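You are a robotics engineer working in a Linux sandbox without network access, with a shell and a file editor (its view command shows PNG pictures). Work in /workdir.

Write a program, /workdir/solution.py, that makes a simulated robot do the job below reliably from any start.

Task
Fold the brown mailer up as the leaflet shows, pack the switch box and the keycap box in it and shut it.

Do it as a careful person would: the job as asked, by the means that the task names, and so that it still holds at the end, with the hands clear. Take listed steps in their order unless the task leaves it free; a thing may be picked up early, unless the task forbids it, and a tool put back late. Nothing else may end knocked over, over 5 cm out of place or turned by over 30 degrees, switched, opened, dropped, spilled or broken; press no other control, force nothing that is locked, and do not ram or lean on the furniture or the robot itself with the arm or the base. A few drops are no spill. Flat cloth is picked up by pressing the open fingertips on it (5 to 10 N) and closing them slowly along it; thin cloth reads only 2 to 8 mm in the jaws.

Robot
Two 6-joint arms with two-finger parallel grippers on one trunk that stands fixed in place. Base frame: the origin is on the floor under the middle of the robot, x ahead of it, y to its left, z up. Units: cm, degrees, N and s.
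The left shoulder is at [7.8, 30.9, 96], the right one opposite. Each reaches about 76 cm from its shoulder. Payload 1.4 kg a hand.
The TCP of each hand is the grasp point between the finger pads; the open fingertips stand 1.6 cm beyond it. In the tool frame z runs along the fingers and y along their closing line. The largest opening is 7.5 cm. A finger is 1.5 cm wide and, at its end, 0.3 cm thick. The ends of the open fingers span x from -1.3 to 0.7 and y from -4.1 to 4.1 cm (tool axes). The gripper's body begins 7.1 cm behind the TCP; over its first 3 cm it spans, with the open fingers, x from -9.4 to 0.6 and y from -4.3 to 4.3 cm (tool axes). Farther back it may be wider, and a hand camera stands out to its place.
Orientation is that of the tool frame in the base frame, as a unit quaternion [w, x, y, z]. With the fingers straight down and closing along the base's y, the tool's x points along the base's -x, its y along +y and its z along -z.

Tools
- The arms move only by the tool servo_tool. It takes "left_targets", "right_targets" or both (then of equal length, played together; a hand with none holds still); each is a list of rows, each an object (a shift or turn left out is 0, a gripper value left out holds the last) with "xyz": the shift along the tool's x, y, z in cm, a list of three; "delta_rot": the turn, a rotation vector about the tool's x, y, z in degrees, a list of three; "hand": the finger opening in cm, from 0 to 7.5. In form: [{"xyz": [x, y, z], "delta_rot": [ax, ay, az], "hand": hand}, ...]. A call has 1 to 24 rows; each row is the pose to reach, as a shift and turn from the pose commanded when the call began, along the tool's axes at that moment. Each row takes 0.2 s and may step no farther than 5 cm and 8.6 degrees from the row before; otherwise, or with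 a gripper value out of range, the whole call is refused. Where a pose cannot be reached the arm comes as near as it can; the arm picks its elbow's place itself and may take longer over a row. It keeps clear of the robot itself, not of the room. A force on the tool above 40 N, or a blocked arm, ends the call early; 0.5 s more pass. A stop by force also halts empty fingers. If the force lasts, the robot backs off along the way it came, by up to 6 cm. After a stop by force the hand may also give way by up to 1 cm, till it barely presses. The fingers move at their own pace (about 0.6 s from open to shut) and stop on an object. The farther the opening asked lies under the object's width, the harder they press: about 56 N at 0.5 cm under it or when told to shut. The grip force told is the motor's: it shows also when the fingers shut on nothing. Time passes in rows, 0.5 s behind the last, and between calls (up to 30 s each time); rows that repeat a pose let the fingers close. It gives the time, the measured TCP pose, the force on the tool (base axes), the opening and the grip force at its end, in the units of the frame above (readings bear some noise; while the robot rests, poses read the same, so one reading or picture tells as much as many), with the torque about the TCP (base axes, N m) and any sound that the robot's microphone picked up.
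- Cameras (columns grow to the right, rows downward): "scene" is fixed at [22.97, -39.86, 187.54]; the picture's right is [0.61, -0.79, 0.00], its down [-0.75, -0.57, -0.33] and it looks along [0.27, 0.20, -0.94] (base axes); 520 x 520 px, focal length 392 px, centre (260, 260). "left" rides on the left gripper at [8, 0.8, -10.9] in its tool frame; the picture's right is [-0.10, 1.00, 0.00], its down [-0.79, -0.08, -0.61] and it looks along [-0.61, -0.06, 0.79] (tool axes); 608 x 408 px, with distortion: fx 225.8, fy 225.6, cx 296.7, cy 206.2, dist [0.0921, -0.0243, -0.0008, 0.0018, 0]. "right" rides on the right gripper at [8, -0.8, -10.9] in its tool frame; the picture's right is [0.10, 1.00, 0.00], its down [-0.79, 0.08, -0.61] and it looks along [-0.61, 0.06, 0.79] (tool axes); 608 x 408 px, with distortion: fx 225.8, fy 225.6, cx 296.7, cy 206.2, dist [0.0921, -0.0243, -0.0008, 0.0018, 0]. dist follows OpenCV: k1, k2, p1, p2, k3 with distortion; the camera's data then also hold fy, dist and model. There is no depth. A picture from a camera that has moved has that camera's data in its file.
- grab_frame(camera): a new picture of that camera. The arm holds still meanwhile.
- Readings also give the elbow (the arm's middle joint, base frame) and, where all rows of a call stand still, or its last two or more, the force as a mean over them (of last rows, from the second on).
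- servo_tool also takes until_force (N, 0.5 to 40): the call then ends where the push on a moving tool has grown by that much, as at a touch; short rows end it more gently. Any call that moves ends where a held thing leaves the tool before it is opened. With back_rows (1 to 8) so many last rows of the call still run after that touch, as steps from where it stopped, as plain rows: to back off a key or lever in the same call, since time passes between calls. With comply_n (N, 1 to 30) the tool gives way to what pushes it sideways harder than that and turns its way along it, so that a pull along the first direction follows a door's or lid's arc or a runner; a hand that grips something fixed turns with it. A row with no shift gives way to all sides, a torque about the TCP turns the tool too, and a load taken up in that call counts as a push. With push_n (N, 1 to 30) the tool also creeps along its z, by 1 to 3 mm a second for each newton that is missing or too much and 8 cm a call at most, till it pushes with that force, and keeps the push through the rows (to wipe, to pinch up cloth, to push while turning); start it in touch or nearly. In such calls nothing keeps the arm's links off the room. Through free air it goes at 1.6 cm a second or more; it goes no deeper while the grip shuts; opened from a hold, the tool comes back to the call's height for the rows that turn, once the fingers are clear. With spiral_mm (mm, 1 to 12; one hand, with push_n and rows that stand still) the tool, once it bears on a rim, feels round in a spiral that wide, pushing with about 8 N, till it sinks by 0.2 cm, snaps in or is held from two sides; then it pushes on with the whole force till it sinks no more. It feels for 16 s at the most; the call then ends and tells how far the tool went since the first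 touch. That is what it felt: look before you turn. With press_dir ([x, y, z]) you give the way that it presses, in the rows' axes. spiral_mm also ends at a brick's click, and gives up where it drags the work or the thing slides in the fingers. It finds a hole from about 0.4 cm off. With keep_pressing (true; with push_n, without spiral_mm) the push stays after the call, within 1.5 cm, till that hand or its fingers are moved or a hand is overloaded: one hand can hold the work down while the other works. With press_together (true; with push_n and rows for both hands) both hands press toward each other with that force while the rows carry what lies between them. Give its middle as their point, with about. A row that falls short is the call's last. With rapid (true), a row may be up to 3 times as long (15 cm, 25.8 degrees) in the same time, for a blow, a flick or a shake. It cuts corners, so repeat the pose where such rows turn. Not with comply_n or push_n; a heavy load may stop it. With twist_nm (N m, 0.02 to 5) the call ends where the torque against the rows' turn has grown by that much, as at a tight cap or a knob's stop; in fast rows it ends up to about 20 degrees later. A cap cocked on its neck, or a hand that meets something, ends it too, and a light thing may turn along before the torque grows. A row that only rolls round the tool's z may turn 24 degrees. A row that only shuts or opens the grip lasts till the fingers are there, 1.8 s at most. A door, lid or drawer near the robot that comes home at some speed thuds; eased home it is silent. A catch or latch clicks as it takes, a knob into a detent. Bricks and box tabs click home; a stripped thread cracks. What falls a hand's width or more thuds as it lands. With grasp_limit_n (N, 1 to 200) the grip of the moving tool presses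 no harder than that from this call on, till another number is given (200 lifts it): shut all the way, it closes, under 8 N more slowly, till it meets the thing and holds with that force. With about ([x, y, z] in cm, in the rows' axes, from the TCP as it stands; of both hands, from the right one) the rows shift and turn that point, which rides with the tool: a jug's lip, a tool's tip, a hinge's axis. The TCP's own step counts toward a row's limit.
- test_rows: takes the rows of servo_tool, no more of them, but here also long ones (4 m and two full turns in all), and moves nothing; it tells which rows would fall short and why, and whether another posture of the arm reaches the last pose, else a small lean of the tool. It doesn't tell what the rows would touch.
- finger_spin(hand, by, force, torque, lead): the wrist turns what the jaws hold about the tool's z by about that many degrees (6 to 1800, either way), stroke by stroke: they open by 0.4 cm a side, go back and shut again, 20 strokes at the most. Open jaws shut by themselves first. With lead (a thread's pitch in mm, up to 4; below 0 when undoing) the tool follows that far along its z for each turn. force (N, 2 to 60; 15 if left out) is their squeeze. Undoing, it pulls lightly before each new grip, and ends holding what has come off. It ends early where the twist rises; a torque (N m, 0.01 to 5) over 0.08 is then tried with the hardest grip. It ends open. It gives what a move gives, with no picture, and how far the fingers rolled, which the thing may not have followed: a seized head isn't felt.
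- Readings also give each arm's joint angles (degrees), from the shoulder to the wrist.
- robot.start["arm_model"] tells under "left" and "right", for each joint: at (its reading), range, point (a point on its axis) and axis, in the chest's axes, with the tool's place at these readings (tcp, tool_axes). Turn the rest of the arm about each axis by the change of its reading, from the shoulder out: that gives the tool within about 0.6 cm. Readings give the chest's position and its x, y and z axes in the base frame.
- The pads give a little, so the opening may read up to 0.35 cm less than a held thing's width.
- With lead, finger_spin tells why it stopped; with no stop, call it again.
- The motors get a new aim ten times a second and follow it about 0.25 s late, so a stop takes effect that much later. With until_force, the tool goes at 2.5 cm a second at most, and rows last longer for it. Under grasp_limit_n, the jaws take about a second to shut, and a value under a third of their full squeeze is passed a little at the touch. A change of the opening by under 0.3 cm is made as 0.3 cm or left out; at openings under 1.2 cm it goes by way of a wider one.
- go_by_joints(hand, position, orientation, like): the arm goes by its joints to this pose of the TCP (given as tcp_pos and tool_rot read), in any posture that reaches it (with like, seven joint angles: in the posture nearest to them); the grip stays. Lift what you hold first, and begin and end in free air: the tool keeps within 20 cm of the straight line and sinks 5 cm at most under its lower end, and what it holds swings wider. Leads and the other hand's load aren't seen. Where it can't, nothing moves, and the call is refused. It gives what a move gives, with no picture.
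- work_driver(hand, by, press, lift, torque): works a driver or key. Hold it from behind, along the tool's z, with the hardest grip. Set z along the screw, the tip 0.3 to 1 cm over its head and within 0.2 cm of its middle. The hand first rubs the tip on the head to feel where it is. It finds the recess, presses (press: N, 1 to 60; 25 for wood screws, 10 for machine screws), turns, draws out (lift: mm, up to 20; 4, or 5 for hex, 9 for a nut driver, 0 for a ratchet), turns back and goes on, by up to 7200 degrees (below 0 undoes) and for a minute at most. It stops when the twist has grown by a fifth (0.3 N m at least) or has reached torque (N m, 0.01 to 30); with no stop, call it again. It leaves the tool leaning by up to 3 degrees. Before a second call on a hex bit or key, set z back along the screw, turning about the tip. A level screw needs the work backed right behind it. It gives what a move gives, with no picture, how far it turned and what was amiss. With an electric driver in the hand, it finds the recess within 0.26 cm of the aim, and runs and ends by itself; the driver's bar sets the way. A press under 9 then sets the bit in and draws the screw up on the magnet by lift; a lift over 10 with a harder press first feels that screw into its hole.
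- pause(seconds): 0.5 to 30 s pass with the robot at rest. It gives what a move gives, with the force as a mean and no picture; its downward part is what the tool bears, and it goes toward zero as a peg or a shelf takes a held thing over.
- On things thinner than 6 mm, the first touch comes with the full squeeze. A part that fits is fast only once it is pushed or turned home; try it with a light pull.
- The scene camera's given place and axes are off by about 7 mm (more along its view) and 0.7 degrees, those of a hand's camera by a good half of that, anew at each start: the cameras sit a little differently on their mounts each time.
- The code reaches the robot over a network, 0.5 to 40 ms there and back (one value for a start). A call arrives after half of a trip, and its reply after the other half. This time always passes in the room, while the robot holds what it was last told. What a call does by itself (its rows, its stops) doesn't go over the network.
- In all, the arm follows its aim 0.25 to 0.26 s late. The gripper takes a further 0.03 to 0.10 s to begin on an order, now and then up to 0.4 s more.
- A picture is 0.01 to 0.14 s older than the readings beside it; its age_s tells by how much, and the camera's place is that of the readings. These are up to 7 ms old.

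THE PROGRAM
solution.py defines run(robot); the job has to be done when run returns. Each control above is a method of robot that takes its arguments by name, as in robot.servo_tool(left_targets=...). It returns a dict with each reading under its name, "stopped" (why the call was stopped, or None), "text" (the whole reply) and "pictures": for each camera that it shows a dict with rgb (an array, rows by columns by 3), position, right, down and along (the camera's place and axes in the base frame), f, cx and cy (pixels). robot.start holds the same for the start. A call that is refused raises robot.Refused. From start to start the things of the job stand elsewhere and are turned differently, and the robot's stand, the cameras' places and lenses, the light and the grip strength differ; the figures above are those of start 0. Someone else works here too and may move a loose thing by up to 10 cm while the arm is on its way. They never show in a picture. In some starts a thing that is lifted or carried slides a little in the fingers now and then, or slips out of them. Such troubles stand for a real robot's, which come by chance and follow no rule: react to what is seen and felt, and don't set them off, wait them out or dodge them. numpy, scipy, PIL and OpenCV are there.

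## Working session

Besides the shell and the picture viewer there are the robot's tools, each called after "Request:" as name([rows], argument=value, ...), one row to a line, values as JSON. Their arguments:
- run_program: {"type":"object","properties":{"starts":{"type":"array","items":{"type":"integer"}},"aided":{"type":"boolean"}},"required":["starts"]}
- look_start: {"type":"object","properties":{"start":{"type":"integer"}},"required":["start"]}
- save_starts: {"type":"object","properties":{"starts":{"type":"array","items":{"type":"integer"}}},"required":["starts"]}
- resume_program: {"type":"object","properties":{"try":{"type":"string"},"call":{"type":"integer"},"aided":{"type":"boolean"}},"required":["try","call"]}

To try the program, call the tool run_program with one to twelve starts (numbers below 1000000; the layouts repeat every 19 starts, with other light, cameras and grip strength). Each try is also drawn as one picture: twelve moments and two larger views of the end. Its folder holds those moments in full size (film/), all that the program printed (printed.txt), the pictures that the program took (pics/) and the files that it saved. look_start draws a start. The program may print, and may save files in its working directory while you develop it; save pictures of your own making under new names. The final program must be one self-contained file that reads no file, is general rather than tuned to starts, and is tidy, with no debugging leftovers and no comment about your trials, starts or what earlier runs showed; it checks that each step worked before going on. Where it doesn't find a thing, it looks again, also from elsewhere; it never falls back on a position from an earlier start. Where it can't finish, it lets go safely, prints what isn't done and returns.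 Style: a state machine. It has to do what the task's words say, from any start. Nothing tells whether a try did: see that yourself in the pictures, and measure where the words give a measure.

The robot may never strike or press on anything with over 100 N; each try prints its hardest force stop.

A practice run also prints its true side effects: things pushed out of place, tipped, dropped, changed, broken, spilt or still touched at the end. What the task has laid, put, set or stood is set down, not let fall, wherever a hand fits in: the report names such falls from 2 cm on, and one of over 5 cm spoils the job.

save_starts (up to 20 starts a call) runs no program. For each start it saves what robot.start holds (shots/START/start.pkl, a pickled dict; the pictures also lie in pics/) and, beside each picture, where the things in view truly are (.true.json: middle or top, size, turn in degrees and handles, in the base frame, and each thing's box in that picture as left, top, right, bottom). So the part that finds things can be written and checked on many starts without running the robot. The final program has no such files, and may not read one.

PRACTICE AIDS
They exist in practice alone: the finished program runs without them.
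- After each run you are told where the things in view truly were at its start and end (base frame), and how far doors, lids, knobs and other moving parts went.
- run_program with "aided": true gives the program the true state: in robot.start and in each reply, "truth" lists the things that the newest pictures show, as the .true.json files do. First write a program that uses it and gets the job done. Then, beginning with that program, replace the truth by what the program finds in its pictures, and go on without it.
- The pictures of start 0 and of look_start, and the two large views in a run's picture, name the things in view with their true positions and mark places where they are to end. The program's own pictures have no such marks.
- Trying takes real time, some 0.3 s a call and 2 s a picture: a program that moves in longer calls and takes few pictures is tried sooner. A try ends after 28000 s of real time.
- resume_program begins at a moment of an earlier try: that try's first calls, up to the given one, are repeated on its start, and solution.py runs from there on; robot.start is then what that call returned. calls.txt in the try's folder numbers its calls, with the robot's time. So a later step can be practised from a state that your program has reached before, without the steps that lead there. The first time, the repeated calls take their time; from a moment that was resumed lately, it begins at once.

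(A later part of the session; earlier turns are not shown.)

```bash
cd /workdir; sed -n 1,450p src/e_job.py
```

```text
# ---------------------------------------------------------------- the job

PARK = Aim((33, 35, 96), lean(0, 10, 0), 7.5)
EAR_IN = 62          # an ear that is folded in this far gives way to the side wall
TURN = 43            # the mailer's heading while a hand reaches round its walls


def footprint(polygons, mask=None):
    """The cells of the table map that the polygons cover."""
    mask = np.zeros(CELLS.shape[:2], np.uint8) if mask is None else mask
    for polygon in polygons:
        cv2.fillPoly(mask, [np.int32(8 * (polygon[:, :2] - CELLS[0, 0, :2])[:, ::-1])], 1, shift=3)
    return mask


class Job:
    """The state machine: each state does one step, and what is seen after it decides on the next."""

    TRIES = {"survey": 5, "calibrate": 4, "clear_table": 8, "place": 10, "fold_side": 6, "pack": 8, "recover": 20}
    WORKED = {"lift_front": ("front", "front_ear"), "fold_front": ("front",), "fold_back": ("back", "back_ear"),
              "fold_ears": ("front_ear", "back_ear"), "fold_side": ("front_ear", "back_ear"),
              "bend_flap": ("flap",), "set_flap": ("flap",), "bend_wing": ("wing",), "squash_wing": ("wing",), "shut": ("lid", "flap")}

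    def __init__(self, robot):
        self.robot, self.rig = robot, Rig(robot)
        self.sight, self.mailer = Sight(self.rig), Mailer(45, 0, 0)
        self.left, self.right = self.hands = [Hand(name, self.rig, self.mailer) for name in HANDS]
        self.boxes = [Box("switch box", 9.0, 4.6, "yellow"), Box("keycap box", 8.5, 4.0, "purple")]
        self.views, self.free, self.spot = [], None, None
        self.cleared, self.flap_set, self.tries = False, False, {}
        self.state = ("survey",)

    def other(self, hand):
        return self.right if hand is self.left else self.left

    # ------------------------------------------------------------ looking

    def look(self, *hands, slack=(1.0, 1.0, 3.0)):
        """Update the mailer from these hands' pictures; gives how far it lay from where it was thought to be."""
        mailer, views = self.mailer, [self.sight.view(hand.name) for hand in hands]
        before, fold = mailer.pose.copy(), dict(mailer.fold)
        best = self.sight.track(mailer, views, slack), mailer.pose, mailer.fold, self.sight.doubt
        if best[0] < 0.65:
            mailer.fold = fold
            grid = (centre + np.arange(-reach, reach + 1, reach / 2) for centre, reach in zip(before, (10, 10, 36)))
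            for mailer.pose in self.sight.search(mailer, views, *grid)[:3]:
                mailer.fold = dict(fold)
                found = self.sight.track(mailer, views, (3, 3, 8)), mailer.pose, mailer.fold, self.sight.doubt
                best = max(best, found, key=lambda b: b[0])
        if best[0] < 0.5:
            mailer.pose, mailer.fold = before, fold
            raise Setback("the mailer isn't to be seen")
        _, mailer.pose, mailer.fold, doubt = best
        mailer.doubt = {c: min(old, 5) if doubt[c] < 4 else old for c, old in mailer.doubt.items()}
        self.views = views
        return np.abs((mailer.pose - before) / (1, 1, 4)).max()

    def approach(self, hand, *path):
        """Take a free hand along a path, and look from its end till the mailer is where it is thought to be."""
        for _ in range(3):
            hand.go(*path)
            self.rig.anchor(hand.name)
            path = path[-1:]
            if self.look(hand) < 1.5:
                return
        raise Setback("the mailer doesn't stay where it was seen")

    def park(self, *hands):
        self.rig.move({hand.name: hand.mirrored(PARK) for hand in hands})

    def leave(self, hand):
        """Let go of the mailer and draw the hand back along its fingers."""
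        if hand.holding:
            here, hand.holding = hand.here(), False
            here = here.shifted(0, 0 if hand.arm.gap < 0.08 else min(hand.arm.gap + 2.3, 7.5))
            hand.relax()
            hand.knead(here, here, here, backed(here, 1), backed(here, 10), speed=12)

    def overlook(self, tries):
        """Take both hands to where their cameras see the whole work place, a little elsewhere at each try."""
        spot = Aim((33 + 3 * (tries % 2 == 0), (17, 28, 13)[(tries - 1) % 3], 103), lean(0, 18 + 3 * ((tries - 1) % 4), 0), 7.5)
        self.rig.move({hand.name: hand.mirrored(spot) for hand in self.hands})

    def survey(self):
        """Find the flat blank."""
        self.overlook(self.tries[self.state])
        self.views = [self.sight.view(name) for name in HANDS]
        for pose in self.sight.search(self.mailer, self.views, range(34, 62, 7), range(-28, 29, 7), range(-180, 180, 24))[:3]:
            self.mailer.pose = pose
            for view in self.views:
                view.R, view.t, _ = view.eye.pose(view.q)
            if self.sight.fit(self.mailer, self.views, (5, 5, 10), {}, WIDE, sway=8) > 0.75:
                return ("calibrate",)
        return ("survey",)

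    def calibrate(self):
        """Learn where the hands and their cameras truly are, from pictures of the blank in several postures."""
        for hand in self.hands:
            self.park(self.other(hand))
            middle = vec(np.clip(self.mailer.pose[0] + 2, 44, 49), np.clip(hand.sign * self.mailer.pose[1], 0, 12), TABLE)
            for R in (slant(-14, 22), slant(4, 44), slant(42, 8), lean(-90, 36, -85), lean(-20, 14, -40), lean(0, 25, 28)):
                camera = middle - 33 * R @ vec(-0.34, 0, 0.94)
                camera[0] = max(camera[0], 23)
                hand.travel(hand.mirrored(Aim(camera + R @ vec(-8, 0, 12.3), R, 7.5)))
                self.views.append(self.sight.view(hand.name))
                if self.sight.fit(self.mailer, self.views[-1:], (0.01, 0.01, 0.01), {}, WIDE, sway=12) < 0.6:
                    self.views.pop()
                    break
        self.park(*self.hands)
        found = self.sight.fit(self.mailer, self.views, (2, 2, 4), {}, (4, 3, 3, 2), learn=True)
        sway = max(np.linalg.norm(view.eye.pose(view.q)[1] - view.t) for view in self.views)
        for hand in self.hands:
            hand.arm.resync()
        if len(self.views) < 14 or found < 0.7 or sway > 0.8:
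            return ("survey",)
        self.choose_spot()
        return ("clear_table",)

    def choose_spot(self):
        """Map the free table, and choose where the mailer is folded."""
        for box in self.boxes:
            box.pose = self.sight.find_box(box, self.views)
        taken = footprint(self.mailer.polygons() + [box.corners(box.pose)[:4] for box in self.boxes if box.pose is not None])
        free = np.uint8(self.sight.bare_table(self.views)) | cv2.dilate(taken, np.ones((7, 7), np.uint8))
        self.free = cv2.morphologyEx(free, cv2.MORPH_CLOSE, np.ones((5, 5), np.uint8))
        ys = CELLS[0, :, 1]
        blocked = ys[self.free[38:60].mean(0) < 0.6]
        right, left = max(blocked[blocked < -15], default=-60), min(blocked[blocked > 15], default=60)
        self.free[:, (ys <= right) | (ys >= left)] = 0
        self.spot = vec(46, min(max(0, right + 29), max(left - 32, (left + right) / 2)))
        self.views = []

    # ------------------------------------------------------------ the boxes

    def find_box(self, box, hand):
        """Look for a box from above, first where it was last seen."""
        last = [] if box.pose is None else [(box.pose[0] - 6, hand.sign * box.pose[1], 92), (box.pose[0] - 9, hand.sign * box.pose[1], 101)]
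        for x, y, z in last + [(36, 26, 101), (36, 8, 101), (46, 20, 101), (38, 40, 101), (40, -4, 101)]:
            p = vec(min(x, 48), hand.sign * y, z)
            hand.travel(Aim(p, hand.natural(p + (z - TABLE) / 3 * U), 7.5))
            pose = self.sight.find_box(box, [self.sight.view(hand.name)])
            if pose is not None:
                box.pose = pose
                return True
        return False

    @staticmethod
    def box_grip(box, pose, lift=0.0, grip=None, forward=22):
        """The aim, in the base frame, of a hand that holds the box at pose."""
        return Aim((*pose[:2], box.base + 0.85 + lift), lean(pose[2], forward, pose[2]), grip)

    def handy(self, hand, pose):
        """The pose with its heading turned, if need be, to the end that suits the hand's wrist."""
        toward = np.degrees(np.arctan2(pose[1] - 30 * hand.sign, pose[0] - 6))
        return vec(*pose[:2], toward + (pose[2] - toward + 90) % 180 - 90)

    def pick(self, box, hand):
        """Grip a box across its width and lift it clear of the table."""
        if not self.find_box(box, hand):
            raise Setback(f"the {box.name} isn't to be seen")
        for _ in range(3):
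            box.pose = self.handy(hand, box.pose)
            hand.travel(self.box_grip(box, box.pose, 10, 7.5), self.box_grip(box, box.pose, 6, 7.5, 12))
            self.rig.anchor(hand.name)
            before, pose = box.pose, self.sight.find_box(box, [self.sight.view(hand.name)])
            if pose is None:
                raise Setback(f"the {box.name} is gone from under the hand")
            box.pose = vec(*pose[:2], before[2] + (pose[2] - before[2] + 90) % 180 - 90)
            if np.abs((box.pose - before) / (1, 1, 10)).max() < 1.5:
                break
        else:
            raise Setback(f"the {box.name} doesn't stay where it was seen")
        hand.travel(self.box_grip(box, box.pose, 2.5, box.width + 2), settle=True)
        low = self.box_grip(box, box.pose)
        hand.travel(low, speed=6, settle=True)
        hand.box = box
        self.rig.move({hand.name: gripping(low, 0, 6)}, grasp_limit_n=20)
        hand.travel(low.shifted(1.0 * UP), speed=5)
        self.check_box(box, hand)

    def check_box(self, box, hand):
        if not box.fits(hand.arm.gap):
            raise Setback(f"the {box.name} isn't in the jaws")

    def set_down(self, box, hand, low):
        """Lower the box till the hand is at low, and let go."""
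        hand.travel(low.shifted(1.5 * UP), speed=6, settle=True)
        self.check_box(box, hand)
        hand.travel(low, speed=2, settle=True)
        if hand.arm.miss()[2] < -1:
            raise Setback(f"the {box.name} rests on something")
        self.rig.move({hand.name: gripping(low, box.width + 0.7, 4)}, grasp_limit_n=200)
        hand.box = None
        hand.travel(low.shifted(3 * UP), low.shifted(8 * UP), speed=10)

    def room(self, box):
        """For each cell of the table, how far it is from all that the folding sweeps and from other things."""
        trial, mask = Mailer(0, 0, 0), np.zeros_like(self.free)
        stops = np.array([self.mailer.pose, self.swung(), (*self.spot, -5), (*self.spot, TURN)])
        for a, b in zip(stops, stops[1:]):
            for trial.pose in np.linspace(a, b, 25):
                footprint(trial.polygons(), mask)
        footprint([np.array([(-4, -26), (4, -26), (4, 26), (-4, 26)]) + self.spot], mask)
        footprint([other.corners(other.pose)[:4] for other in self.boxes if other is not box and other.pose is not None], mask)
        return cv2.distanceTransform(1 - mask, cv2.DIST_L2, 5), cv2.distanceTransform(self.free, cv2.DIST_L2, 5)

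    def clear_table(self):
        """Move a box out of the way of the folding, if one is in it."""
        for box, hand in zip(self.boxes, self.hands):
            if box.pose is None and not self.find_box(box, hand):
                raise Setback(f"the {box.name} isn't to be seen")
            swept, free = self.room(box)

            def margin(pose, distances):
                rim = np.linspace(box.corners(pose)[:4], np.roll(box.corners(pose)[:4], 1, 0), 5)[..., :2] - CELLS[0, 0, :2]
                return cv2.remap(distances, np.float32(rim[..., 1]), np.float32(rim[..., 0]), cv2.INTER_LINEAR).min()
            if margin(box.pose, swept) > 0.8:
                continue
            start = self.handy(hand, box.pose)
            poses = [vec(x, hand.sign * y, start[2] + turn) for x in np.arange(34, 66, 1.5) for y in np.arange(8, 46, 1.5)
                     for turn in range(-90, 91, 30)]
            poses.sort(key=lambda pose: -min(margin(pose, swept), margin(pose, free) - 0.5, 2.5)
                       + 0.02 * np.linalg.norm((pose - start) / (1, 1, 10)))
            goal = next(pose for pose in poses if hand.reaches(self.box_grip(box, pose, 7, forward=14)))
            self.pick(box, hand)
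            goal[2] = box.pose[2] + (goal[2] - box.pose[2] + 90) % 180 - 90
            if not hand.reaches(self.box_grip(box, goal, 7, forward=14)):
                goal[2] -= 180 * np.sign(goal[2] - box.pose[2])
            height = 1.0 if min(margin(pose, free) for pose in np.linspace(box.pose, goal, 12)) > 0.5 else 5.5
            hand.travel(self.box_grip(box, box.pose, height), self.box_grip(box, goal, height), speed=12)
            self.set_down(box, hand, self.box_grip(box, goal, -0.1))
            box.pose = goal
            self.park(hand)
        self.cleared = True

    # ------------------------------------------------------------ placing the blank

    def nudge(self, corners, goal):
        """Slide the blank to goal with fingertips in the corners between its ears and its side panels.

        corners gives for each hand the signs of its corner's u and v.
        """
        mailer, hands = self.mailer, list(corners)

        def aims(gap, height, down=0.0):
            result, (turned, t) = {}, mailer.place()
            for hand, signs in corners.items():
                signs = vec(*signs, 0)
                p = turned @ (signs * (5.2, 13.3, 0)) + t
                R = hand.natural(p)
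                size = np.abs(turned.T @ R[:, :2]) @ (0.6, 0.35)
                result[hand.name] = Aim(p + turned @ (signs * (size + gap)) + (height + size[2]) * UP, R, 0, -down * UP)
            return result
        for _ in range(3):
            self.rig.move(aims(0.8, 10))
            for hand in hands:
                self.rig.anchor(hand.name)
            if self.look(*hands) < 1.5:
                break
        self.rig.move(aims(0.8, 1.2))
        self.rig.settle([hand.name for hand in hands])
        path = [aims(0.8, 0.1, 2)]
        self.rig.move(path[0], 2)
        for mailer.pose in np.linspace(mailer.pose, goal, 9):
            path.append(aims(0.05, 0.1, 2))
            for name, aim in path[-1].items():
                aim.force += 2 * unit(aim.p - path[-2][name].p + 1e-6 * UP)
        self.rig.move({name: [step[name] for step in path[1:]] for name in path[0]}, 5)
        self.rig.move({name: [aims(0.6, 0.3)[name], aims(1, 10)[name]] for name in path[0]})
        self.look(*hands, slack=(2, 2, 6))

    def swung(self):
        """The pose of a blank that lies crosswise, once a fingertip has swung it round; else its pose as it is."""
        pose = self.mailer.pose
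        pose[2] = wrap(pose[2])
        if abs(pose[2]) < 42:
            return pose
        yaw, pivot = np.sign(pose[2]) * max(abs(pose[2]) - 55, 28), vec(5, -10.8 * np.sign(pose[2]), 0)
        return vec(*pose[:2] + ((rot(UP, pose[2]) - rot(UP, yaw)) @ pivot)[:2], yaw)

    def place(self):
        """Bring the blank toward its spot: swing it round with one hand, or slide it between both."""
        pose, goal = self.mailer.pose, self.swung()
        if goal is not pose:
            corner = pose[1] + (rot(UP, pose[2]) @ (-5.2, 13.3 * np.sign(pose[2]), 0))[1]
            hand = self.left if corner + 10 * np.sign(pose[2]) > 0 else self.right
            self.park(self.other(hand))
            return self.nudge({hand: (-1, np.sign(pose[2]))}, goal)
        goal = vec(*self.spot, -5)
        turn = np.radians(goal[2] - pose[2])
        du, dv, _ = rot(UP, -(goal[2] + pose[2]) / 2) @ (goal - pose) + 4.5 * turn * V

        def least_push(ends):
            twist = (144 * turn - (5.2 * ends[int(dv > 0)] - 4.5) * dv) / 26.6
            return min(ends[0] * (twist - du / 2), -ends[1] * (twist + du / 2))
        ends = max(((1, 1), (1, -1), (-1, 1), (-1, -1)), key=least_push)
        self.nudge({hand: (end, hand.sign) for hand, end in zip(self.hands, ends)}, goal)

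    # ------------------------------------------------------------ the front and back walls

    def hold_floor(self, hand, u):
        spot = Aim((u, 4, 0.45), slant(np.interp(hand.sign * self.mailer.pose[2], [-45, 0], [8, 20]), 14 + abs(self.mailer.pose[2]) / 3), 0)
        self.approach(hand, spot.shifted(12 * UP, 0))
        hand.go(spot.shifted(1.5 * UP), settle=True)
        hand.holding = True
        hand.go(spot, spot.shifted(0, force=-12 * UP), speed=2)

    def peel(self, hand, wall, top):
        """Bend an ear up off the table by pressing a fingertip against its end and lifting."""
        u = 7.3 if wall == "back" else -7.3

        def edge(angle, out=0.0, z=0.0, inward=0.0, lift=0.0, down=0.0):
            c, s = polar(angle)
            p = (u, 8.5 + (4.8 + out) * c + MID * s, MID + (4.8 + out) * s - MID * c + z)
            return by_finger(p, slant(8, 5), 4.5, 1, (0, -inward * c - lift * s, lift * c - inward * s - down))
        self.approach(hand, edge(0, 1, 9))
        hand.go(edge(0, 0.8, 1.2), settle=True)
        hand.go(edge(0, 0.8), edge(0, 0.8, down=1.5), speed=2)
        hand.go(edge(0, inward=1, down=1.5), edge(0, inward=4, down=1.5), speed=1.5)
        hand.go(*(edge(angle, inward=4, lift=min(angle / 15, 1.2)) for angle in (0, 5, 10, 20, 30, 40, 50, top)), speed=4)
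        hand.go(edge(top), edge(top, 2, 2), speed=8)
        hand.expect(14, **{wall + "_ear": 24})

    def take_ear(self, hand, wall, u, R, top):
        """Get a finger under an ear, which is peeled up first if it lies flat."""
        under = by_finger((u, 11.2, 0.75), R, 3.3, 1)
        for _ in range(3):
            if hand.angle(wall + "_ear") < 17:
                self.peel(hand, wall, top)
            self.approach(hand, under.shifted(vec(0, 4, 6), 3.3))
            if hand.angle(wall + "_ear") >= 17:
                hand.go(under.shifted(vec(0, 3.5, 0.2)), settle=True)
                hand.go(under, speed=5)
                return
        raise Setback(f"the {wall} ear stays flat")

    def check_pinch(self, hand, what, least=0.1, most=0.45):
        if not least < hand.arm.gap < most:
            raise Setback(f"the jaws read {hand.arm.gap:.2f} cm at {what}")

    def lift_front(self):
        """Bend the front wall up off the table by its ear."""
        hand = self.left

        def ear(angle, grip=0):
            return Aim(hand.on("front_ear", -7.4, 10.7, MID, front_ear=42, front=angle), rot(V, angle) @ slant(48, 42), grip)
        self.hold_floor(self.right, -3)
        self.take_ear(hand, "front", -7.4, slant(46, 40), 60)
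        hand.go(*gripping(ear(0), 0, 5))
        self.check_pinch(hand, "the front ear")
        hand.go(*(ear(angle).shifted(0, 0, -min(angle / 15, 2) * UP) for angle in (15, 30, 45, 58, 68)), speed=4)
        hand.go(ear(50), *gripping(ear(33), 0, 1), *gripping(ear(33), 3, 3), backed(ear(33, 3), 6), speed=8)
        hand.expect(12, front=27, front_ear=24)
        self.leave(self.right)
        self.park(self.right)
        self.look(hand)

    @staticmethod
    def front_grip(angle, grip=0, down=0.0, r=2.2, aside=False):
        """A pinch on the front wall, r from its crease; aside leaves room for the other hand."""
        (c, s), (v, r, inward) = polar(angle), (4.5, max(r, 3), 42) if aside else (3, r, 28)
        return Aim((-5.15 - r * c, v, MID + r * s), rot(V, max(angle, 45) - 90) @ crosswise(inward), grip, -down * UP)

    def hold_front(self, hand, aside=False):
        """Pinch the front wall, coming down along it from its edge."""
        def at(angle, grip=0, r=2.2):
            return self.front_grip(angle, grip, r=r, aside=aside)
        self.approach(hand, at(hand.angle("front"), r=7.5).shifted(vec(0, 3, 5), 4.5))
        angle = hand.angle("front")
        hand.go(at(angle, 4.5, 7.3), settle=True)
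        hand.holding = True
        hand.go(at(angle + 2, 4.5, 5), at(max(angle, 40), 2.6, 3.6), at(max(angle, 45), 1.8), *gripping(at(max(angle, 45)), 0), speed=6)
        self.check_pinch(hand, "the front wall")

    def carry(self, hand, yaw, aim):
        """Slide the mailer, held with the hand at aim, to its spot and to a heading."""
        path, start = [], self.mailer.pose.copy()
        for self.mailer.pose in np.linspace(start, (*self.spot, yaw), 2 + int(abs(yaw - start[2]) / 12))[1:]:
            path.append(hand.world(aim))
        hand.travel(*path, speed=8, settle=True)

    def fold_front(self):
        """Turn the mailer by its front wall, and bend the wall well over so that it stays up."""
        hand = self.left
        self.hold_front(hand)
        hand.go(self.front_grip(60, down=2), self.front_grip(75, down=2), speed=5)
        self.carry(hand, TURN, self.front_grip(60))
        hand.go(*(self.front_grip(angle, down=3) for angle in (75, 100, 120, 135, 146)), speed=4)
        self.robot.pause(seconds=14)
        hand.go(self.front_grip(120, down=2), self.front_grip(88, down=1), speed=4)
        self.leave(hand)
        hand.expect(8, front=85, front_ear=0)
        self.approach(hand, Aim((0, 17, 13), slant(20, 5), 4.5))

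    def fold_back(self):
        """Swing the back wall and the lid up by the back ear."""
        hand = self.left

        def ear(angle, grip=0, down=0.0):
            bend = np.interp(angle, [0, 45, 80, 120, 150], [55, 22, 0, -15, -28])
            return Aim(hand.on("back_ear", 8.6, 11.3, MID, back_ear=bend, back=angle),
                       rot(V, -angle) @ slant(90 - bend, -32), grip, -down * UP)
        self.hold_floor(self.right, 1.5)
        self.take_ear(hand, "back", 8.6, slant(42, -20), 65)
        hand.go(ear(0, 2.5), *gripping(ear(0), 0), speed=5)
        self.check_pinch(hand, "the back ear")
        self.leave(self.right)
        self.park(self.right)
        path, yaw = [], self.mailer.pose[2]
        for angle in (*range(10, 151, 10), 154):
            self.mailer.pose[2] = np.interp(angle, [10, 60], [yaw, 15])
            path.append(hand.world(ear(angle, down=np.interp(angle, [0, 30, 100, 150], [0, 3, 3, 5]))))
        hand.travel(*path, speed=4)
        self.robot.pause(seconds=14)
        hand.go(ear(130, down=4), ear(105, down=3), ear(85, down=2), speed=5)
        hand.go(*gripping(ear(85), 3, 3), backed(ear(85, 3), 7))
        hand.expect(10, back=85, back_ear=-4)
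        hand.expect(5, lid=3)
        hand.expect(9, wing=0)
        self.approach(hand, Aim((1, 19, 15), slant(38, 8), 7.5))

    # ------------------------------------------------------------ the ears and the side walls

    def push_ear(self, hand, wall):
        """Push an ear in, far past square, so that it springs back to about square."""
        name, sign = wall + "_ear", 1 if wall == "back" else -1
        inward, forward = {"back": ((54, 54, 53, 44, 21, 8), (17, 22, 29, 37, 44, 50)),
                           "front": ((10, 10, 20, 25, 30, 30), (42, 40, 35, 30, 25, 18))}[wall]

        def behind(angle, force=0.0):
            R = slant(*(np.interp(angle, np.arange(0, 151, 30), turns) for turns in (inward, forward)))
            c, s = polar(angle)
            return Aim(hand.on(name, 7.75 * sign, 11.9, -0.5, **{name: angle}), R, 0, (-sign * force * c, -force * s, 0))
        self.approach(hand, behind(min(hand.angle(name), 60) - 25).shifted(vec(0, 5, 7), 0))
        first = min(hand.angle(name), 60) - 25
        hand.go(behind(first).shifted(vec(0, 3, 3)), behind(first), speed=10)
        hand.go(*(behind(angle, np.clip(angle / 50, 0, 2.5)) for angle in np.linspace(first, 155, 12)[1:]), speed=4)
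        self.robot.pause(seconds=8)
        hand.go(behind(135, 1), *map(behind, (120, 100, 80)), speed=8)
        hand.go(backed(behind(80), 8))
        hand.expect(20, **{name: 85})
        hand.expect(8, back=75)

    def steady(self, holder, down=0.0):
        """Have a hand hold the front wall, with the mailer square on its spot; gives that hand's aim.

        The wall leans out a little, so that the side walls' tops pass its edge.
        """
```

```bash
cd /workdir; sed -n '451,$p' src/e_job.py
```

```text
        hold = self.front_grip(86.5, down=down, aside=True)
        if not holder.holding:
            self.park(self.other(holder))
            self.hold_front(holder, aside=True)
            holder.go(hold.shifted(0))
            holder.expect(3, front=88)
            self.carry(holder, 0, hold.shifted(0))
        holder.go(hold)
        return hold

    def fold_ears(self, index):
        """Fold in both ears of one side."""
        hand = self.hands[index]
        self.leave(hand)
        self.steady(self.other(hand), 2)
        for wall in ("back", "front"):
            if hand.angle(wall + "_ear") < EAR_IN:
                self.push_ear(hand, wall)
        self.approach(hand, Aim((-2, 15, 12), slant(25, 20), 5))

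    def right_back(self, hand):
        """Push the lid till the back wall is upright."""
        def behind(angle, out=0.0):
            R = slant(62, 30)
            return Aim(vec(5.15, 7.3 + out, MID) + rot(V, -angle) @ vec(18.8, 0, -MID) + 3 * R[:, 2] - 0.65 * R[:, 0], R, 0)
        first = min(hand.angle("back") + 0.7 * hand.angle("lid"), 80) - 10
        hand.go(behind(first + 20, 10), behind(first, 7))
        hand.go(behind(first), behind(85), behind(102), speed=8)
        hand.go(behind(80), behind(80, 7), speed=10)
        hand.expect(5, back=85, lid=2)

    def roll_side(self, hand, holder, loose, hold):
        """Raise a side panel, and roll it over the ears and down inside."""
        def outside(angle):
            bend = max(angle - 90, 0)
            top = min(0.8 * bend, 88)
            r = np.interp(angle, [90, 130, 190, 227, 247], [3.8, 3.2, 2.8, 3.2, 4])
            off = np.interp(angle, [0, 40, 150, 180, 230], [0.8, 0.45, 0.35, 0.1, 0])
            R = slant(np.interp(angle, [0, 40, 90, 180, 220], [45, 44, 30, 5, 0]), np.interp(angle, [0, 40, 90, 130], [5, 12, 30, 38]))
            force = np.interp(angle, [0, 20, 90, 105, 200, 247], [0, 1.2, 1.5, 2.8, 3.2, 2.5])
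            return by_finger(hand.on("inner", 0.3, 15.32 + r, -off, outer=angle - bend, top=top, inner=bend - top), R,
                             np.interp(angle, [135, 175, 215, 247], [0, 7, 7, 4]), -1, force * vec(0, -polar(angle)[1], polar(angle)[0]))
        pivot, tilt, under = vec(0, 21, 0), rot(U, -8), Aim((0, 23.3, 1.3), slant(44, 5), 0)
        holder.go(Aim(tilt @ (hold.p - pivot) + pivot, tilt @ hold.R, 0), speed=5, settle=True)
        hand.go(under.shifted(2 * UP), settle=True)
        hand.go(under, under.shifted(-4.1 * V), speed=4)
        holder.go(loose.shifted(0), loose, speed=4)
        hand.go(*map(outside, (15, 30, 45, 60, 75, 90)), speed=5)
        holder.go(hold, speed=4)
        hand.go(*map(outside, (110, 130, 150, 165, 180, 195, 210, 227, 237, 247)), speed=4)

    def gather_side(self, hand):
        """Close a side that has been rolled and has sprung open: one finger rights its wall, the other folds it in."""
        def pad(outer, r, inward, gap, force=0.0, down=0.0, off=0.0):
            c, s = polar(outer)
            return by_finger(hand.on("outer", 0, 8.85 + r, -off, outer=outer), slant(inward, 36), gap, 1, (0, -force * s, force * c - down))
        outer = np.clip(hand.angle("outer"), 35, 90)
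        near = pad(outer, 4, 48, 7.5, off=0.9)
        hand.go(backed(near, 9), backed(near, 4), settle=True)
        hand.go(near, *(pad(angle, 4, 44, 7.5, 2) for angle in np.linspace(outer, 90, 4)), speed=5)
        hand.go(pad(90, 4, 25, 4.6, 2), pad(90, 3.6, 12, 3.9, 1, 2.5), pad(90, 2.8, 0, 2.8, 0, 2), speed=3)

    def latch(self, hand):
        """Squeeze the double wall and draw it down till its tab clicks into the floor; failing that, press on its top."""
        def astride(z, grip, down=0.0):
            return Aim((0.8, 8.5, z), slant(0, 38), grip, -down * UP)

        def atop(z, grip, down=0.0):
            return Aim((0, 8.3, z), slant(0, 38), grip, -down * UP)
        hand.holding = True
        for grip in (1.05, 1.0, 1.05, 1.0):
            hand.knead(*gripping(astride(2.6, 2), 2, 3), *gripping(astride(2.6, grip), grip, 5))
            hand.knead(astride(0.8, None, 5), speed=2)
            hand.knead(*gripping(astride(1.4, 2.5), 2.5, 3))
            if "click" in self.rig.heard:
                return
        hand.knead(astride(1.4, 3), astride(7.8, 3), speed=6)
        hand.holding = False
        hand.go(*gripping(atop(7.8, 0.5), 0.5, 5), settle=True)
        hand.go(atop(6.8, None), atop(6.6, None, 12), speed=2)
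        hand.go(atop(7, None), atop(11, None), Aim((-4, 16, 14), slant(20, 25), 0))

    def fold_side(self, index):
        """Lock a side wall over its ears, while the other hand holds the front wall or the wall that is locked."""
        hand = self.hands[index]
        holder = self.other(hand)
        self.leave(hand)
        if holder.latched:
            loose = hold = Aim((0.7, 8.55, 1), slant(0, 36), 0, -2 * UP)
            if not holder.holding:
                self.park(hand)
                self.hold_side(holder)
            holder.go(*gripping(hold, 2, 3), *gripping(hold, 0, 5))
            self.check_pinch(holder, "the side wall", 0.6, 1.2)
        else:
            loose, hold = self.front_grip(82, down=5, aside=True), self.steady(holder, 5)
            self.right_back(hand)
        self.approach(hand, Aim((0, 24, 13), slant(44, 5), 0))
        self.rig.heard = ""
        try:
            if hand.angle("top") + hand.angle("inner") < 65:
                self.roll_side(hand, holder, loose, hold)
            else:
                self.gather_side(hand)
            self.latch(hand)
        finally:
            hand.latched = "click" in self.rig.heard
            if hand.latched:
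                hand.expect(0, outer=90, top=80, inner=99, front_ear=89.5, back_ear=89.5, front=89.5, back=89.5)
            else:
                hand.expect(8, top=41, inner=65)
                hand.expect(30, outer=48)
        if hand.latched and holder.latched:
            self.leave(hand)
            self.leave(holder)
            self.park(*self.hands)

    # ------------------------------------------------------------ packing

    def turn(self, yaw):
        """Bring the folded mailer to its spot and a heading by its front wall; each hand works the headings of its own side."""
        grip, clear = self.front_grip(90, r=3.2), Aim((-9, 12, 16), crosswise(28), 2.6)
        for _ in range(2):
            now = self.mailer.pose[2]
            if np.abs((self.mailer.pose - (*self.spot, yaw)) / (3, 3, 7)).max() < 1:
                return
            hand = self.left if (now if abs(now) > 15 else yaw + now) > 0 else self.right
            self.park(self.other(hand))
            self.approach(hand, clear, backed(grip.shifted(0, 2.6), 9))
            hand.go(backed(grip.shifted(0, 2.6), 4.5), settle=True)
            hand.holding = True
            hand.go(grip.shifted(0), *gripping(grip, 0), speed=7)
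            self.check_pinch(hand, "the front wall")
            self.carry(hand, yaw * (hand.sign * yaw > 0), grip)
            self.leave(hand)
            hand.go(clear)

    def pack(self, index):
        """Turn the mailer so that the wrist clears its lid, and lay a box in its middle."""
        box, hand = self.boxes[index], self.hands[index]
        self.turn(hand.sign * TURN)
        self.park(self.other(hand))
        self.pick(box, hand)
        hand.travel(self.box_grip(box, box.pose, 7), speed=12)
        below = BOARD + box.HEIGHT * sum(other.packed for other in self.boxes)

        def over(u, v, z, tilt):
            return Aim((u, v, z + 0.85), rot(V, -tilt) @ crosswise(22))
        self.approach(hand, over(-6, 14, 9, 15), over(-2, 4, 9, 15))
        self.check_box(box, hand)
        hand.go(over(0, 0, 7.5, 8), settle=True)
        self.set_down(box, hand, hand.world(over(0, 0, below, 5)))
        box.packed = True
        hand.go(over(-3, 4, 11, 15), over(-6, 14, 13, 15))

    # ------------------------------------------------------------ the lid

    def hold_side(self, hand):
        def wall(grip, z, u=-2.2, down=0.0):
            return Aim((u, 8.5, z), slant(0, 48), grip, -down * UP)
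        self.approach(hand, wall(3.2, 12, -6))
        hand.go(wall(3.2, 8, -3.5), settle=True)
        hand.holding = True
        hand.go(wall(3.2, 4.2), *gripping(wall(0, 4.2), 0), wall(0, 4.2, down=3), speed=8)
        self.check_pinch(hand, "the side wall", 0.6, 1.2)

    def hold_lid(self, hand):
        """Pinch the lid from the side, reaching across its flat wing."""
        def lid(v, grip, lift=0.0):
            angle = hand.angle("lid")
            return Aim(hand.on("lid", 13.7 + lift, v, MID, lid=angle), rot(V, -angle) @ crosswise(70), grip)
        self.approach(hand, lid(19, 5, 3))
        hand.go(lid(13.5, 5), settle=True)
        hand.holding = True
        hand.go(lid(6.3, 5), *gripping(lid(6.3, 0), 0), speed=8)
        self.check_pinch(hand, "the lid")
        hand.expect(3, lid=0)
        hand.go(lid(6.3, 0), speed=4)

    def brace(self, hand, hold):
        """Set the mailer square, and have the other hand take this hold on it unless it has one."""
        holder = self.other(hand)
        if not holder.holding:
            self.leave(hand)
            self.turn(0)
            self.park(hand)
            hold(holder)

    @staticmethod
    def wing_grip(hand, angle, grip=0):
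        lid = hand.angle("lid")
        return Aim(hand.on("wing", 14.4, 10.1, MID, wing=angle), rot(V, 1 - lid) @ lean(angle - 90, 74, angle - 90), grip)

    def hold_wing(self, hand):
        """Pinch a wing, coming along it from its edge."""
        self.approach(hand, backed(self.wing_grip(hand, min(hand.angle("wing"), 92), 4), 11))
        grip = self.wing_grip(hand, min(hand.angle("wing"), 92), 4)
        hand.go(backed(grip, 5), settle=True)
        hand.holding = True
        hand.go(grip, *gripping(grip, 0), speed=8)
        self.check_pinch(hand, "the wing")

    def bend_wing(self, index):
        """Swing a wing in, to break its crease."""
        hand = self.hands[index]
        self.brace(hand, self.hold_side)
        self.hold_wing(hand)
        hand.go(*(self.wing_grip(hand, angle) for angle in np.linspace(hand.angle("wing"), 100, 9)[1:]), speed=4)
        self.robot.pause(seconds=8)
        hand.go(self.wing_grip(hand, 80), self.wing_grip(hand, 58), speed=8)
        self.leave(hand)
        hand.expect(8, wing=57)

    def squash_wing(self, index):
        """Sweep a bent wing round with one finger and press it flat on the lid, so that it springs back to about square."""
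        hand, R = self.hands[index], crosswise(70)

        def sweep(angle, force=0.0):
            p, ahead = (hand.on("wing", 14.8, 10.7, -0.6, wing=a) for a in (angle, angle + 1))
            return by_finger(p, R, 5, -1, force * unit(ahead - p))

        def astride(grip, behind, force=0.0):
            return by_finger(hand.on("wing", 14.8, 10, MID, wing=180) + behind * U, R, grip, 1, -force * V)
        self.brace(hand, self.hold_side)
        self.approach(hand, sweep(hand.angle("wing")).shifted(vec(0, 8.5, 2), 5))
        start = hand.angle("wing")
        hand.go(sweep(start).shifted(2.5 * V), settle=True)
        for angle in np.linspace(start, 135, 5):
            hand.push(sweep(angle, min(0.5 + (angle - start) / 15, 3.5)))
        hand.go(astride(4, 0.5, 3.5), astride(3, 0.3, 3.5), speed=4)
        hand.relax()
        hand.go(*(astride(grip, 0.1, 3 * min(grip, 1)) for grip in (2, 1, 0.5, 0, 0, 0)))
        self.check_pinch(hand, "the lid and its wing", 0.35, 1.0)
        self.robot.pause(seconds=4)
        hand.knead(*(astride(grip, 0.6) for grip in (1.5, 3, 4.5, 6, 7, 7)))
        hand.go(astride(7, 0.6).shifted(7 * V), astride(7, 0.6).shifted(vec(0, 13, 3)), speed=12)
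        hand.expect(4, wing=101)
        self.look(hand)

    def bend_flap(self):
        """Pinch the tuck flap from the side and swing it over."""
        hand = self.right

        def flap(angle, lid, grip=0, force=0.0):
            return Aim(hand.on("flap", 23.6, 4.4, MID, flap=angle, lid=lid), rot(V, 2 - angle - lid) @ crosswise(66), grip, (force, 0, 0))
        self.brace(hand, self.hold_lid)
        self.approach(hand, backed(flap(hand.angle("flap"), hand.angle("lid"), 4), 12))
        start, lid = hand.angle("flap"), hand.angle("lid")
        hand.go(backed(flap(start, lid, 4), 7), settle=True)
        hand.go(flap(start, lid, 4), *gripping(flap(start, lid), 0), speed=8)
        self.check_pinch(hand, "the tuck flap")
        hand.go(*(flap(angle, -angle / 12, force=min(angle / 20, 2)) for angle in np.linspace(start, 102, 8)[1:]), speed=4)
        self.robot.pause(seconds=12)
        hand.go(flap(85, -4), flap(60, 0), *gripping(flap(60, 0), 3, 3), backed(flap(60, 0, 3), 8), speed=8)
        hand.expect(6, flap=52)

    @staticmethod
    def tucking(hand, angle, force=0.0):
        """The aim of a hand whose nearer finger bears on the flap, with the other one behind the lid."""
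        R = crosswise(56)
        return by_finger(hand.on("flap", 24.7, 1, flap=angle) - 0.7 * R[:, 0], R, 5, -1, force * rot(V, -angle) @ -U)

    def tuck(self, hand, most):
        """Push the flap down to past square."""
        self.approach(hand, self.tucking(hand, hand.angle("flap")).shifted(vec(0, 7, 4), 5))
        start = hand.angle("flap")
        hand.go(self.tucking(hand, start).shifted(2.5 * UP), settle=True)
        for angle in np.linspace(start, most, 4):
            hand.push(self.tucking(hand, angle, min(0.5 + (angle - start) / 14, 4)))

    def set_flap(self):
        """Hold the flap well over for a while, so that it gives more easily when the lid is shut."""
        hand = self.right
        self.brace(hand, self.hold_lid)
        self.tuck(hand, 120)
        self.robot.pause(seconds=12)
        hand.relax()
        hand.go(self.tucking(hand, 90), self.tucking(hand, 60), self.tucking(hand, 60).shifted(vec(0, 7, 4)), speed=10)
        hand.expect(6, flap=73)
        self.look(hand)
        self.flap_set = hand.angle("flap") > 62

    @staticmethod
    def cage(hand, lid, behind, ahead, torque):
        """The aim of a hand with one fingertip on the lid and the other on the tucked flap, each so far from its crease."""
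        back, front = hand.on("lid", 11 + behind, 1, lid=lid), hand.on("flap", 20.93 + ahead, 1, lid=lid, flap=114)
        du, _, dz = back - front
        R = rot(V, np.degrees(np.arctan2(-dz, du))) @ crosswise(56)
        force = rot(V, -lid) @ (torque / behind * -U + 3.3 * rot(V, -114) @ -U)
        return by_finger(back - 0.7 * R[:, 0], R, np.hypot(du, dz), 1, force)

    def shut(self):
        """Tuck the flap in with one finger while the other brings the lid down, and press it home."""
        hand = self.left
        self.leave(self.right)
        self.turn(0)
        self.park(self.right)
        self.tuck(hand, 112)
        rest = min(hand.angle("lid"), 60)
        for lid in np.linspace(rest, 69, 2 + int((69 - rest) / 10)):
            behind = min(np.interp(lid, [0, 33, 66], [8.8, 6.8, 6.2]), np.interp(rest, [20, 45], [9, 4.2]))
            hand.push(self.cage(hand, lid, behind, np.interp(lid, [58, 69], [3.5, 2.9]), min(8 + 2.5 * (lid - rest), 41)), speed=3)
        hand.relax()
        for lid, pitch, gap, force in ((72, -20, 5.6, 3.5), (80, -10, 7.4, 3.5), (92, 0, 7.4, 7)):
            R = rot(V, pitch * (behind > 5)) @ crosswise(56)
            hand.knead(by_finger(hand.on("lid", 11 + behind, 1, lid=lid) - 0.7 * R[:, 0], R, gap, 1, -force * UP), speed=3)
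        self.robot.pause(seconds=6)
        hand.expect(18, lid=88, flap=84)
        hand.go(hand.here().shifted(vec(0, 3, 6)), Aim((-6, 14, 14), slant(25, 25), 7))
        self.look(hand)

    # ------------------------------------------------------------ after a setback

    def withdraw(self, hand):
        """Get a hand out of whatever it was doing; a box in its jaws goes back to where it was taken from."""
        hand.relax()
        box, here = hand.box, hand.arm.pose()
        if box and box.fits(hand.arm.gap):
            high = max(here.p[2] - box.base, 10 * (np.linalg.norm(here.p[:2] - box.pose[:2]) > 2))
            hand.travel(Aim((*here.p[:2], box.base + high), here.R), self.box_grip(box, box.pose, high), speed=10)
            self.set_down(box, hand, self.box_grip(box, box.pose, -0.1))
        elif box:
            self.rig.move({hand.name: gripping(here, min(max(hand.arm.gap, box.width) + 0.7, 7.5))}, grasp_limit_n=200)
            hand.box = None
            hand.travel(here.shifted(8 * UP))
        elif np.linalg.norm(here.p - hand.mirrored(PARK).p) > 3 and here.p[2] < TABLE + 24:
            hand.holding = True
            self.leave(hand)
            hand.travel(hand.arm.goal.shifted(np.clip(TABLE + 20 - hand.arm.goal.p[2], 0, 10) * UP))

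    def clear_hands(self):
        for hand in sorted(self.hands, key=lambda hand: hand.holding):
            self.withdraw(hand)
        self.park(*self.hands)

    def recover(self):
        """Let go of everything, and see afresh how the mailer lies."""
        self.clear_hands()
        if self.spot is None:
            return ("survey",)
        self.overlook(self.tries[self.state])
        for name in HANDS:
            self.rig.anchor(name)
        self.look(*self.hands, slack=(3, 3, 10))
        self.park(*self.hands)

    def unsettle(self, name, index=0):
        """Doubt the creases that a step may have left at any angle."""
        hand = self.hands[index]
        for crease in self.WORKED.get(name, ()):
            if not (hand.latched and crease.endswith("ear")):
                hand.expect(22, **{crease: np.clip(hand.angle(crease), 25, 75)})

    # ------------------------------------------------------------ the state machine

    def next_state(self):
        """The first step that isn't done, by what is known of the mailer and the boxes."""
        mailer, fold = self.mailer, self.mailer.fold
        if not self.cleared:
            return ("clear_table",)
        if not (self.left.latched and self.right.latched):
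            if fold["front"] < 18:
                off = np.abs(mailer.pose - (*self.spot, -5) - (0.5, 0, 0))
                return ("place",) if (off > (3, 4, 15)).any() else ("lift_front",)
            if fold["back"] < 55:
                return ("fold_front",) if fold["front"] < 62 else ("fold_back",)
            for index, hand in enumerate(self.hands):
                if min(hand.angle("front_ear"), hand.angle("back_ear")) < EAR_IN:
                    return ("fold_ears", index)
            return ("fold_side", int(not self.right.latched))
        for index, box in enumerate(self.boxes):
            if not box.packed:
                return ("pack", index)
        if fold["lid"] > 83:
            return None
        if not self.flap_set:
            return ("bend_flap",) if fold["flap"] < 35 else ("set_flap",)
        for index in (1, 0):
            wing = self.hands[index].angle("wing")
            if wing < 87:
                return ("bend_wing", index) if wing < 35 else ("squash_wing", index)
        return ("shut",)

    def step(self):
        state = name, *arguments = self.state
        self.tries[state] = self.tries.get(state, 0) + 1
        if self.tries[state] > self.TRIES.get(name, 4):
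            self.state = None
            return
        try:
            self.state = getattr(self, name)(*arguments) or self.next_state()
        except (Setback, Blocked, self.robot.Refused) as trouble:
            print(f"{name}: {trouble}")
            self.unsettle(*state)
            self.state = ("recover",)

    def left_undone(self):
        undone = [] if self.left.latched and self.right.latched else ["the mailer isn't folded up"]
        undone += [f"the {box.name} isn't packed" for box in self.boxes if not box.packed]
        return undone + ([] if self.mailer.fold["lid"] > 83 else ["the mailer isn't shut"])

    def run(self):
        while self.state:
            self.step()
        for _ in range(3):
            try:
                self.clear_hands()
                break
            except (Setback, Blocked, self.robot.Refused) as trouble:
                print(f"clearing the hands: {trouble}")
        undone = self.left_undone()
        print("Not done: " + "; ".join(undone) if undone else "Done: the mailer is folded, packed and shut.")


def run(robot):
    Job(robot).run()
```

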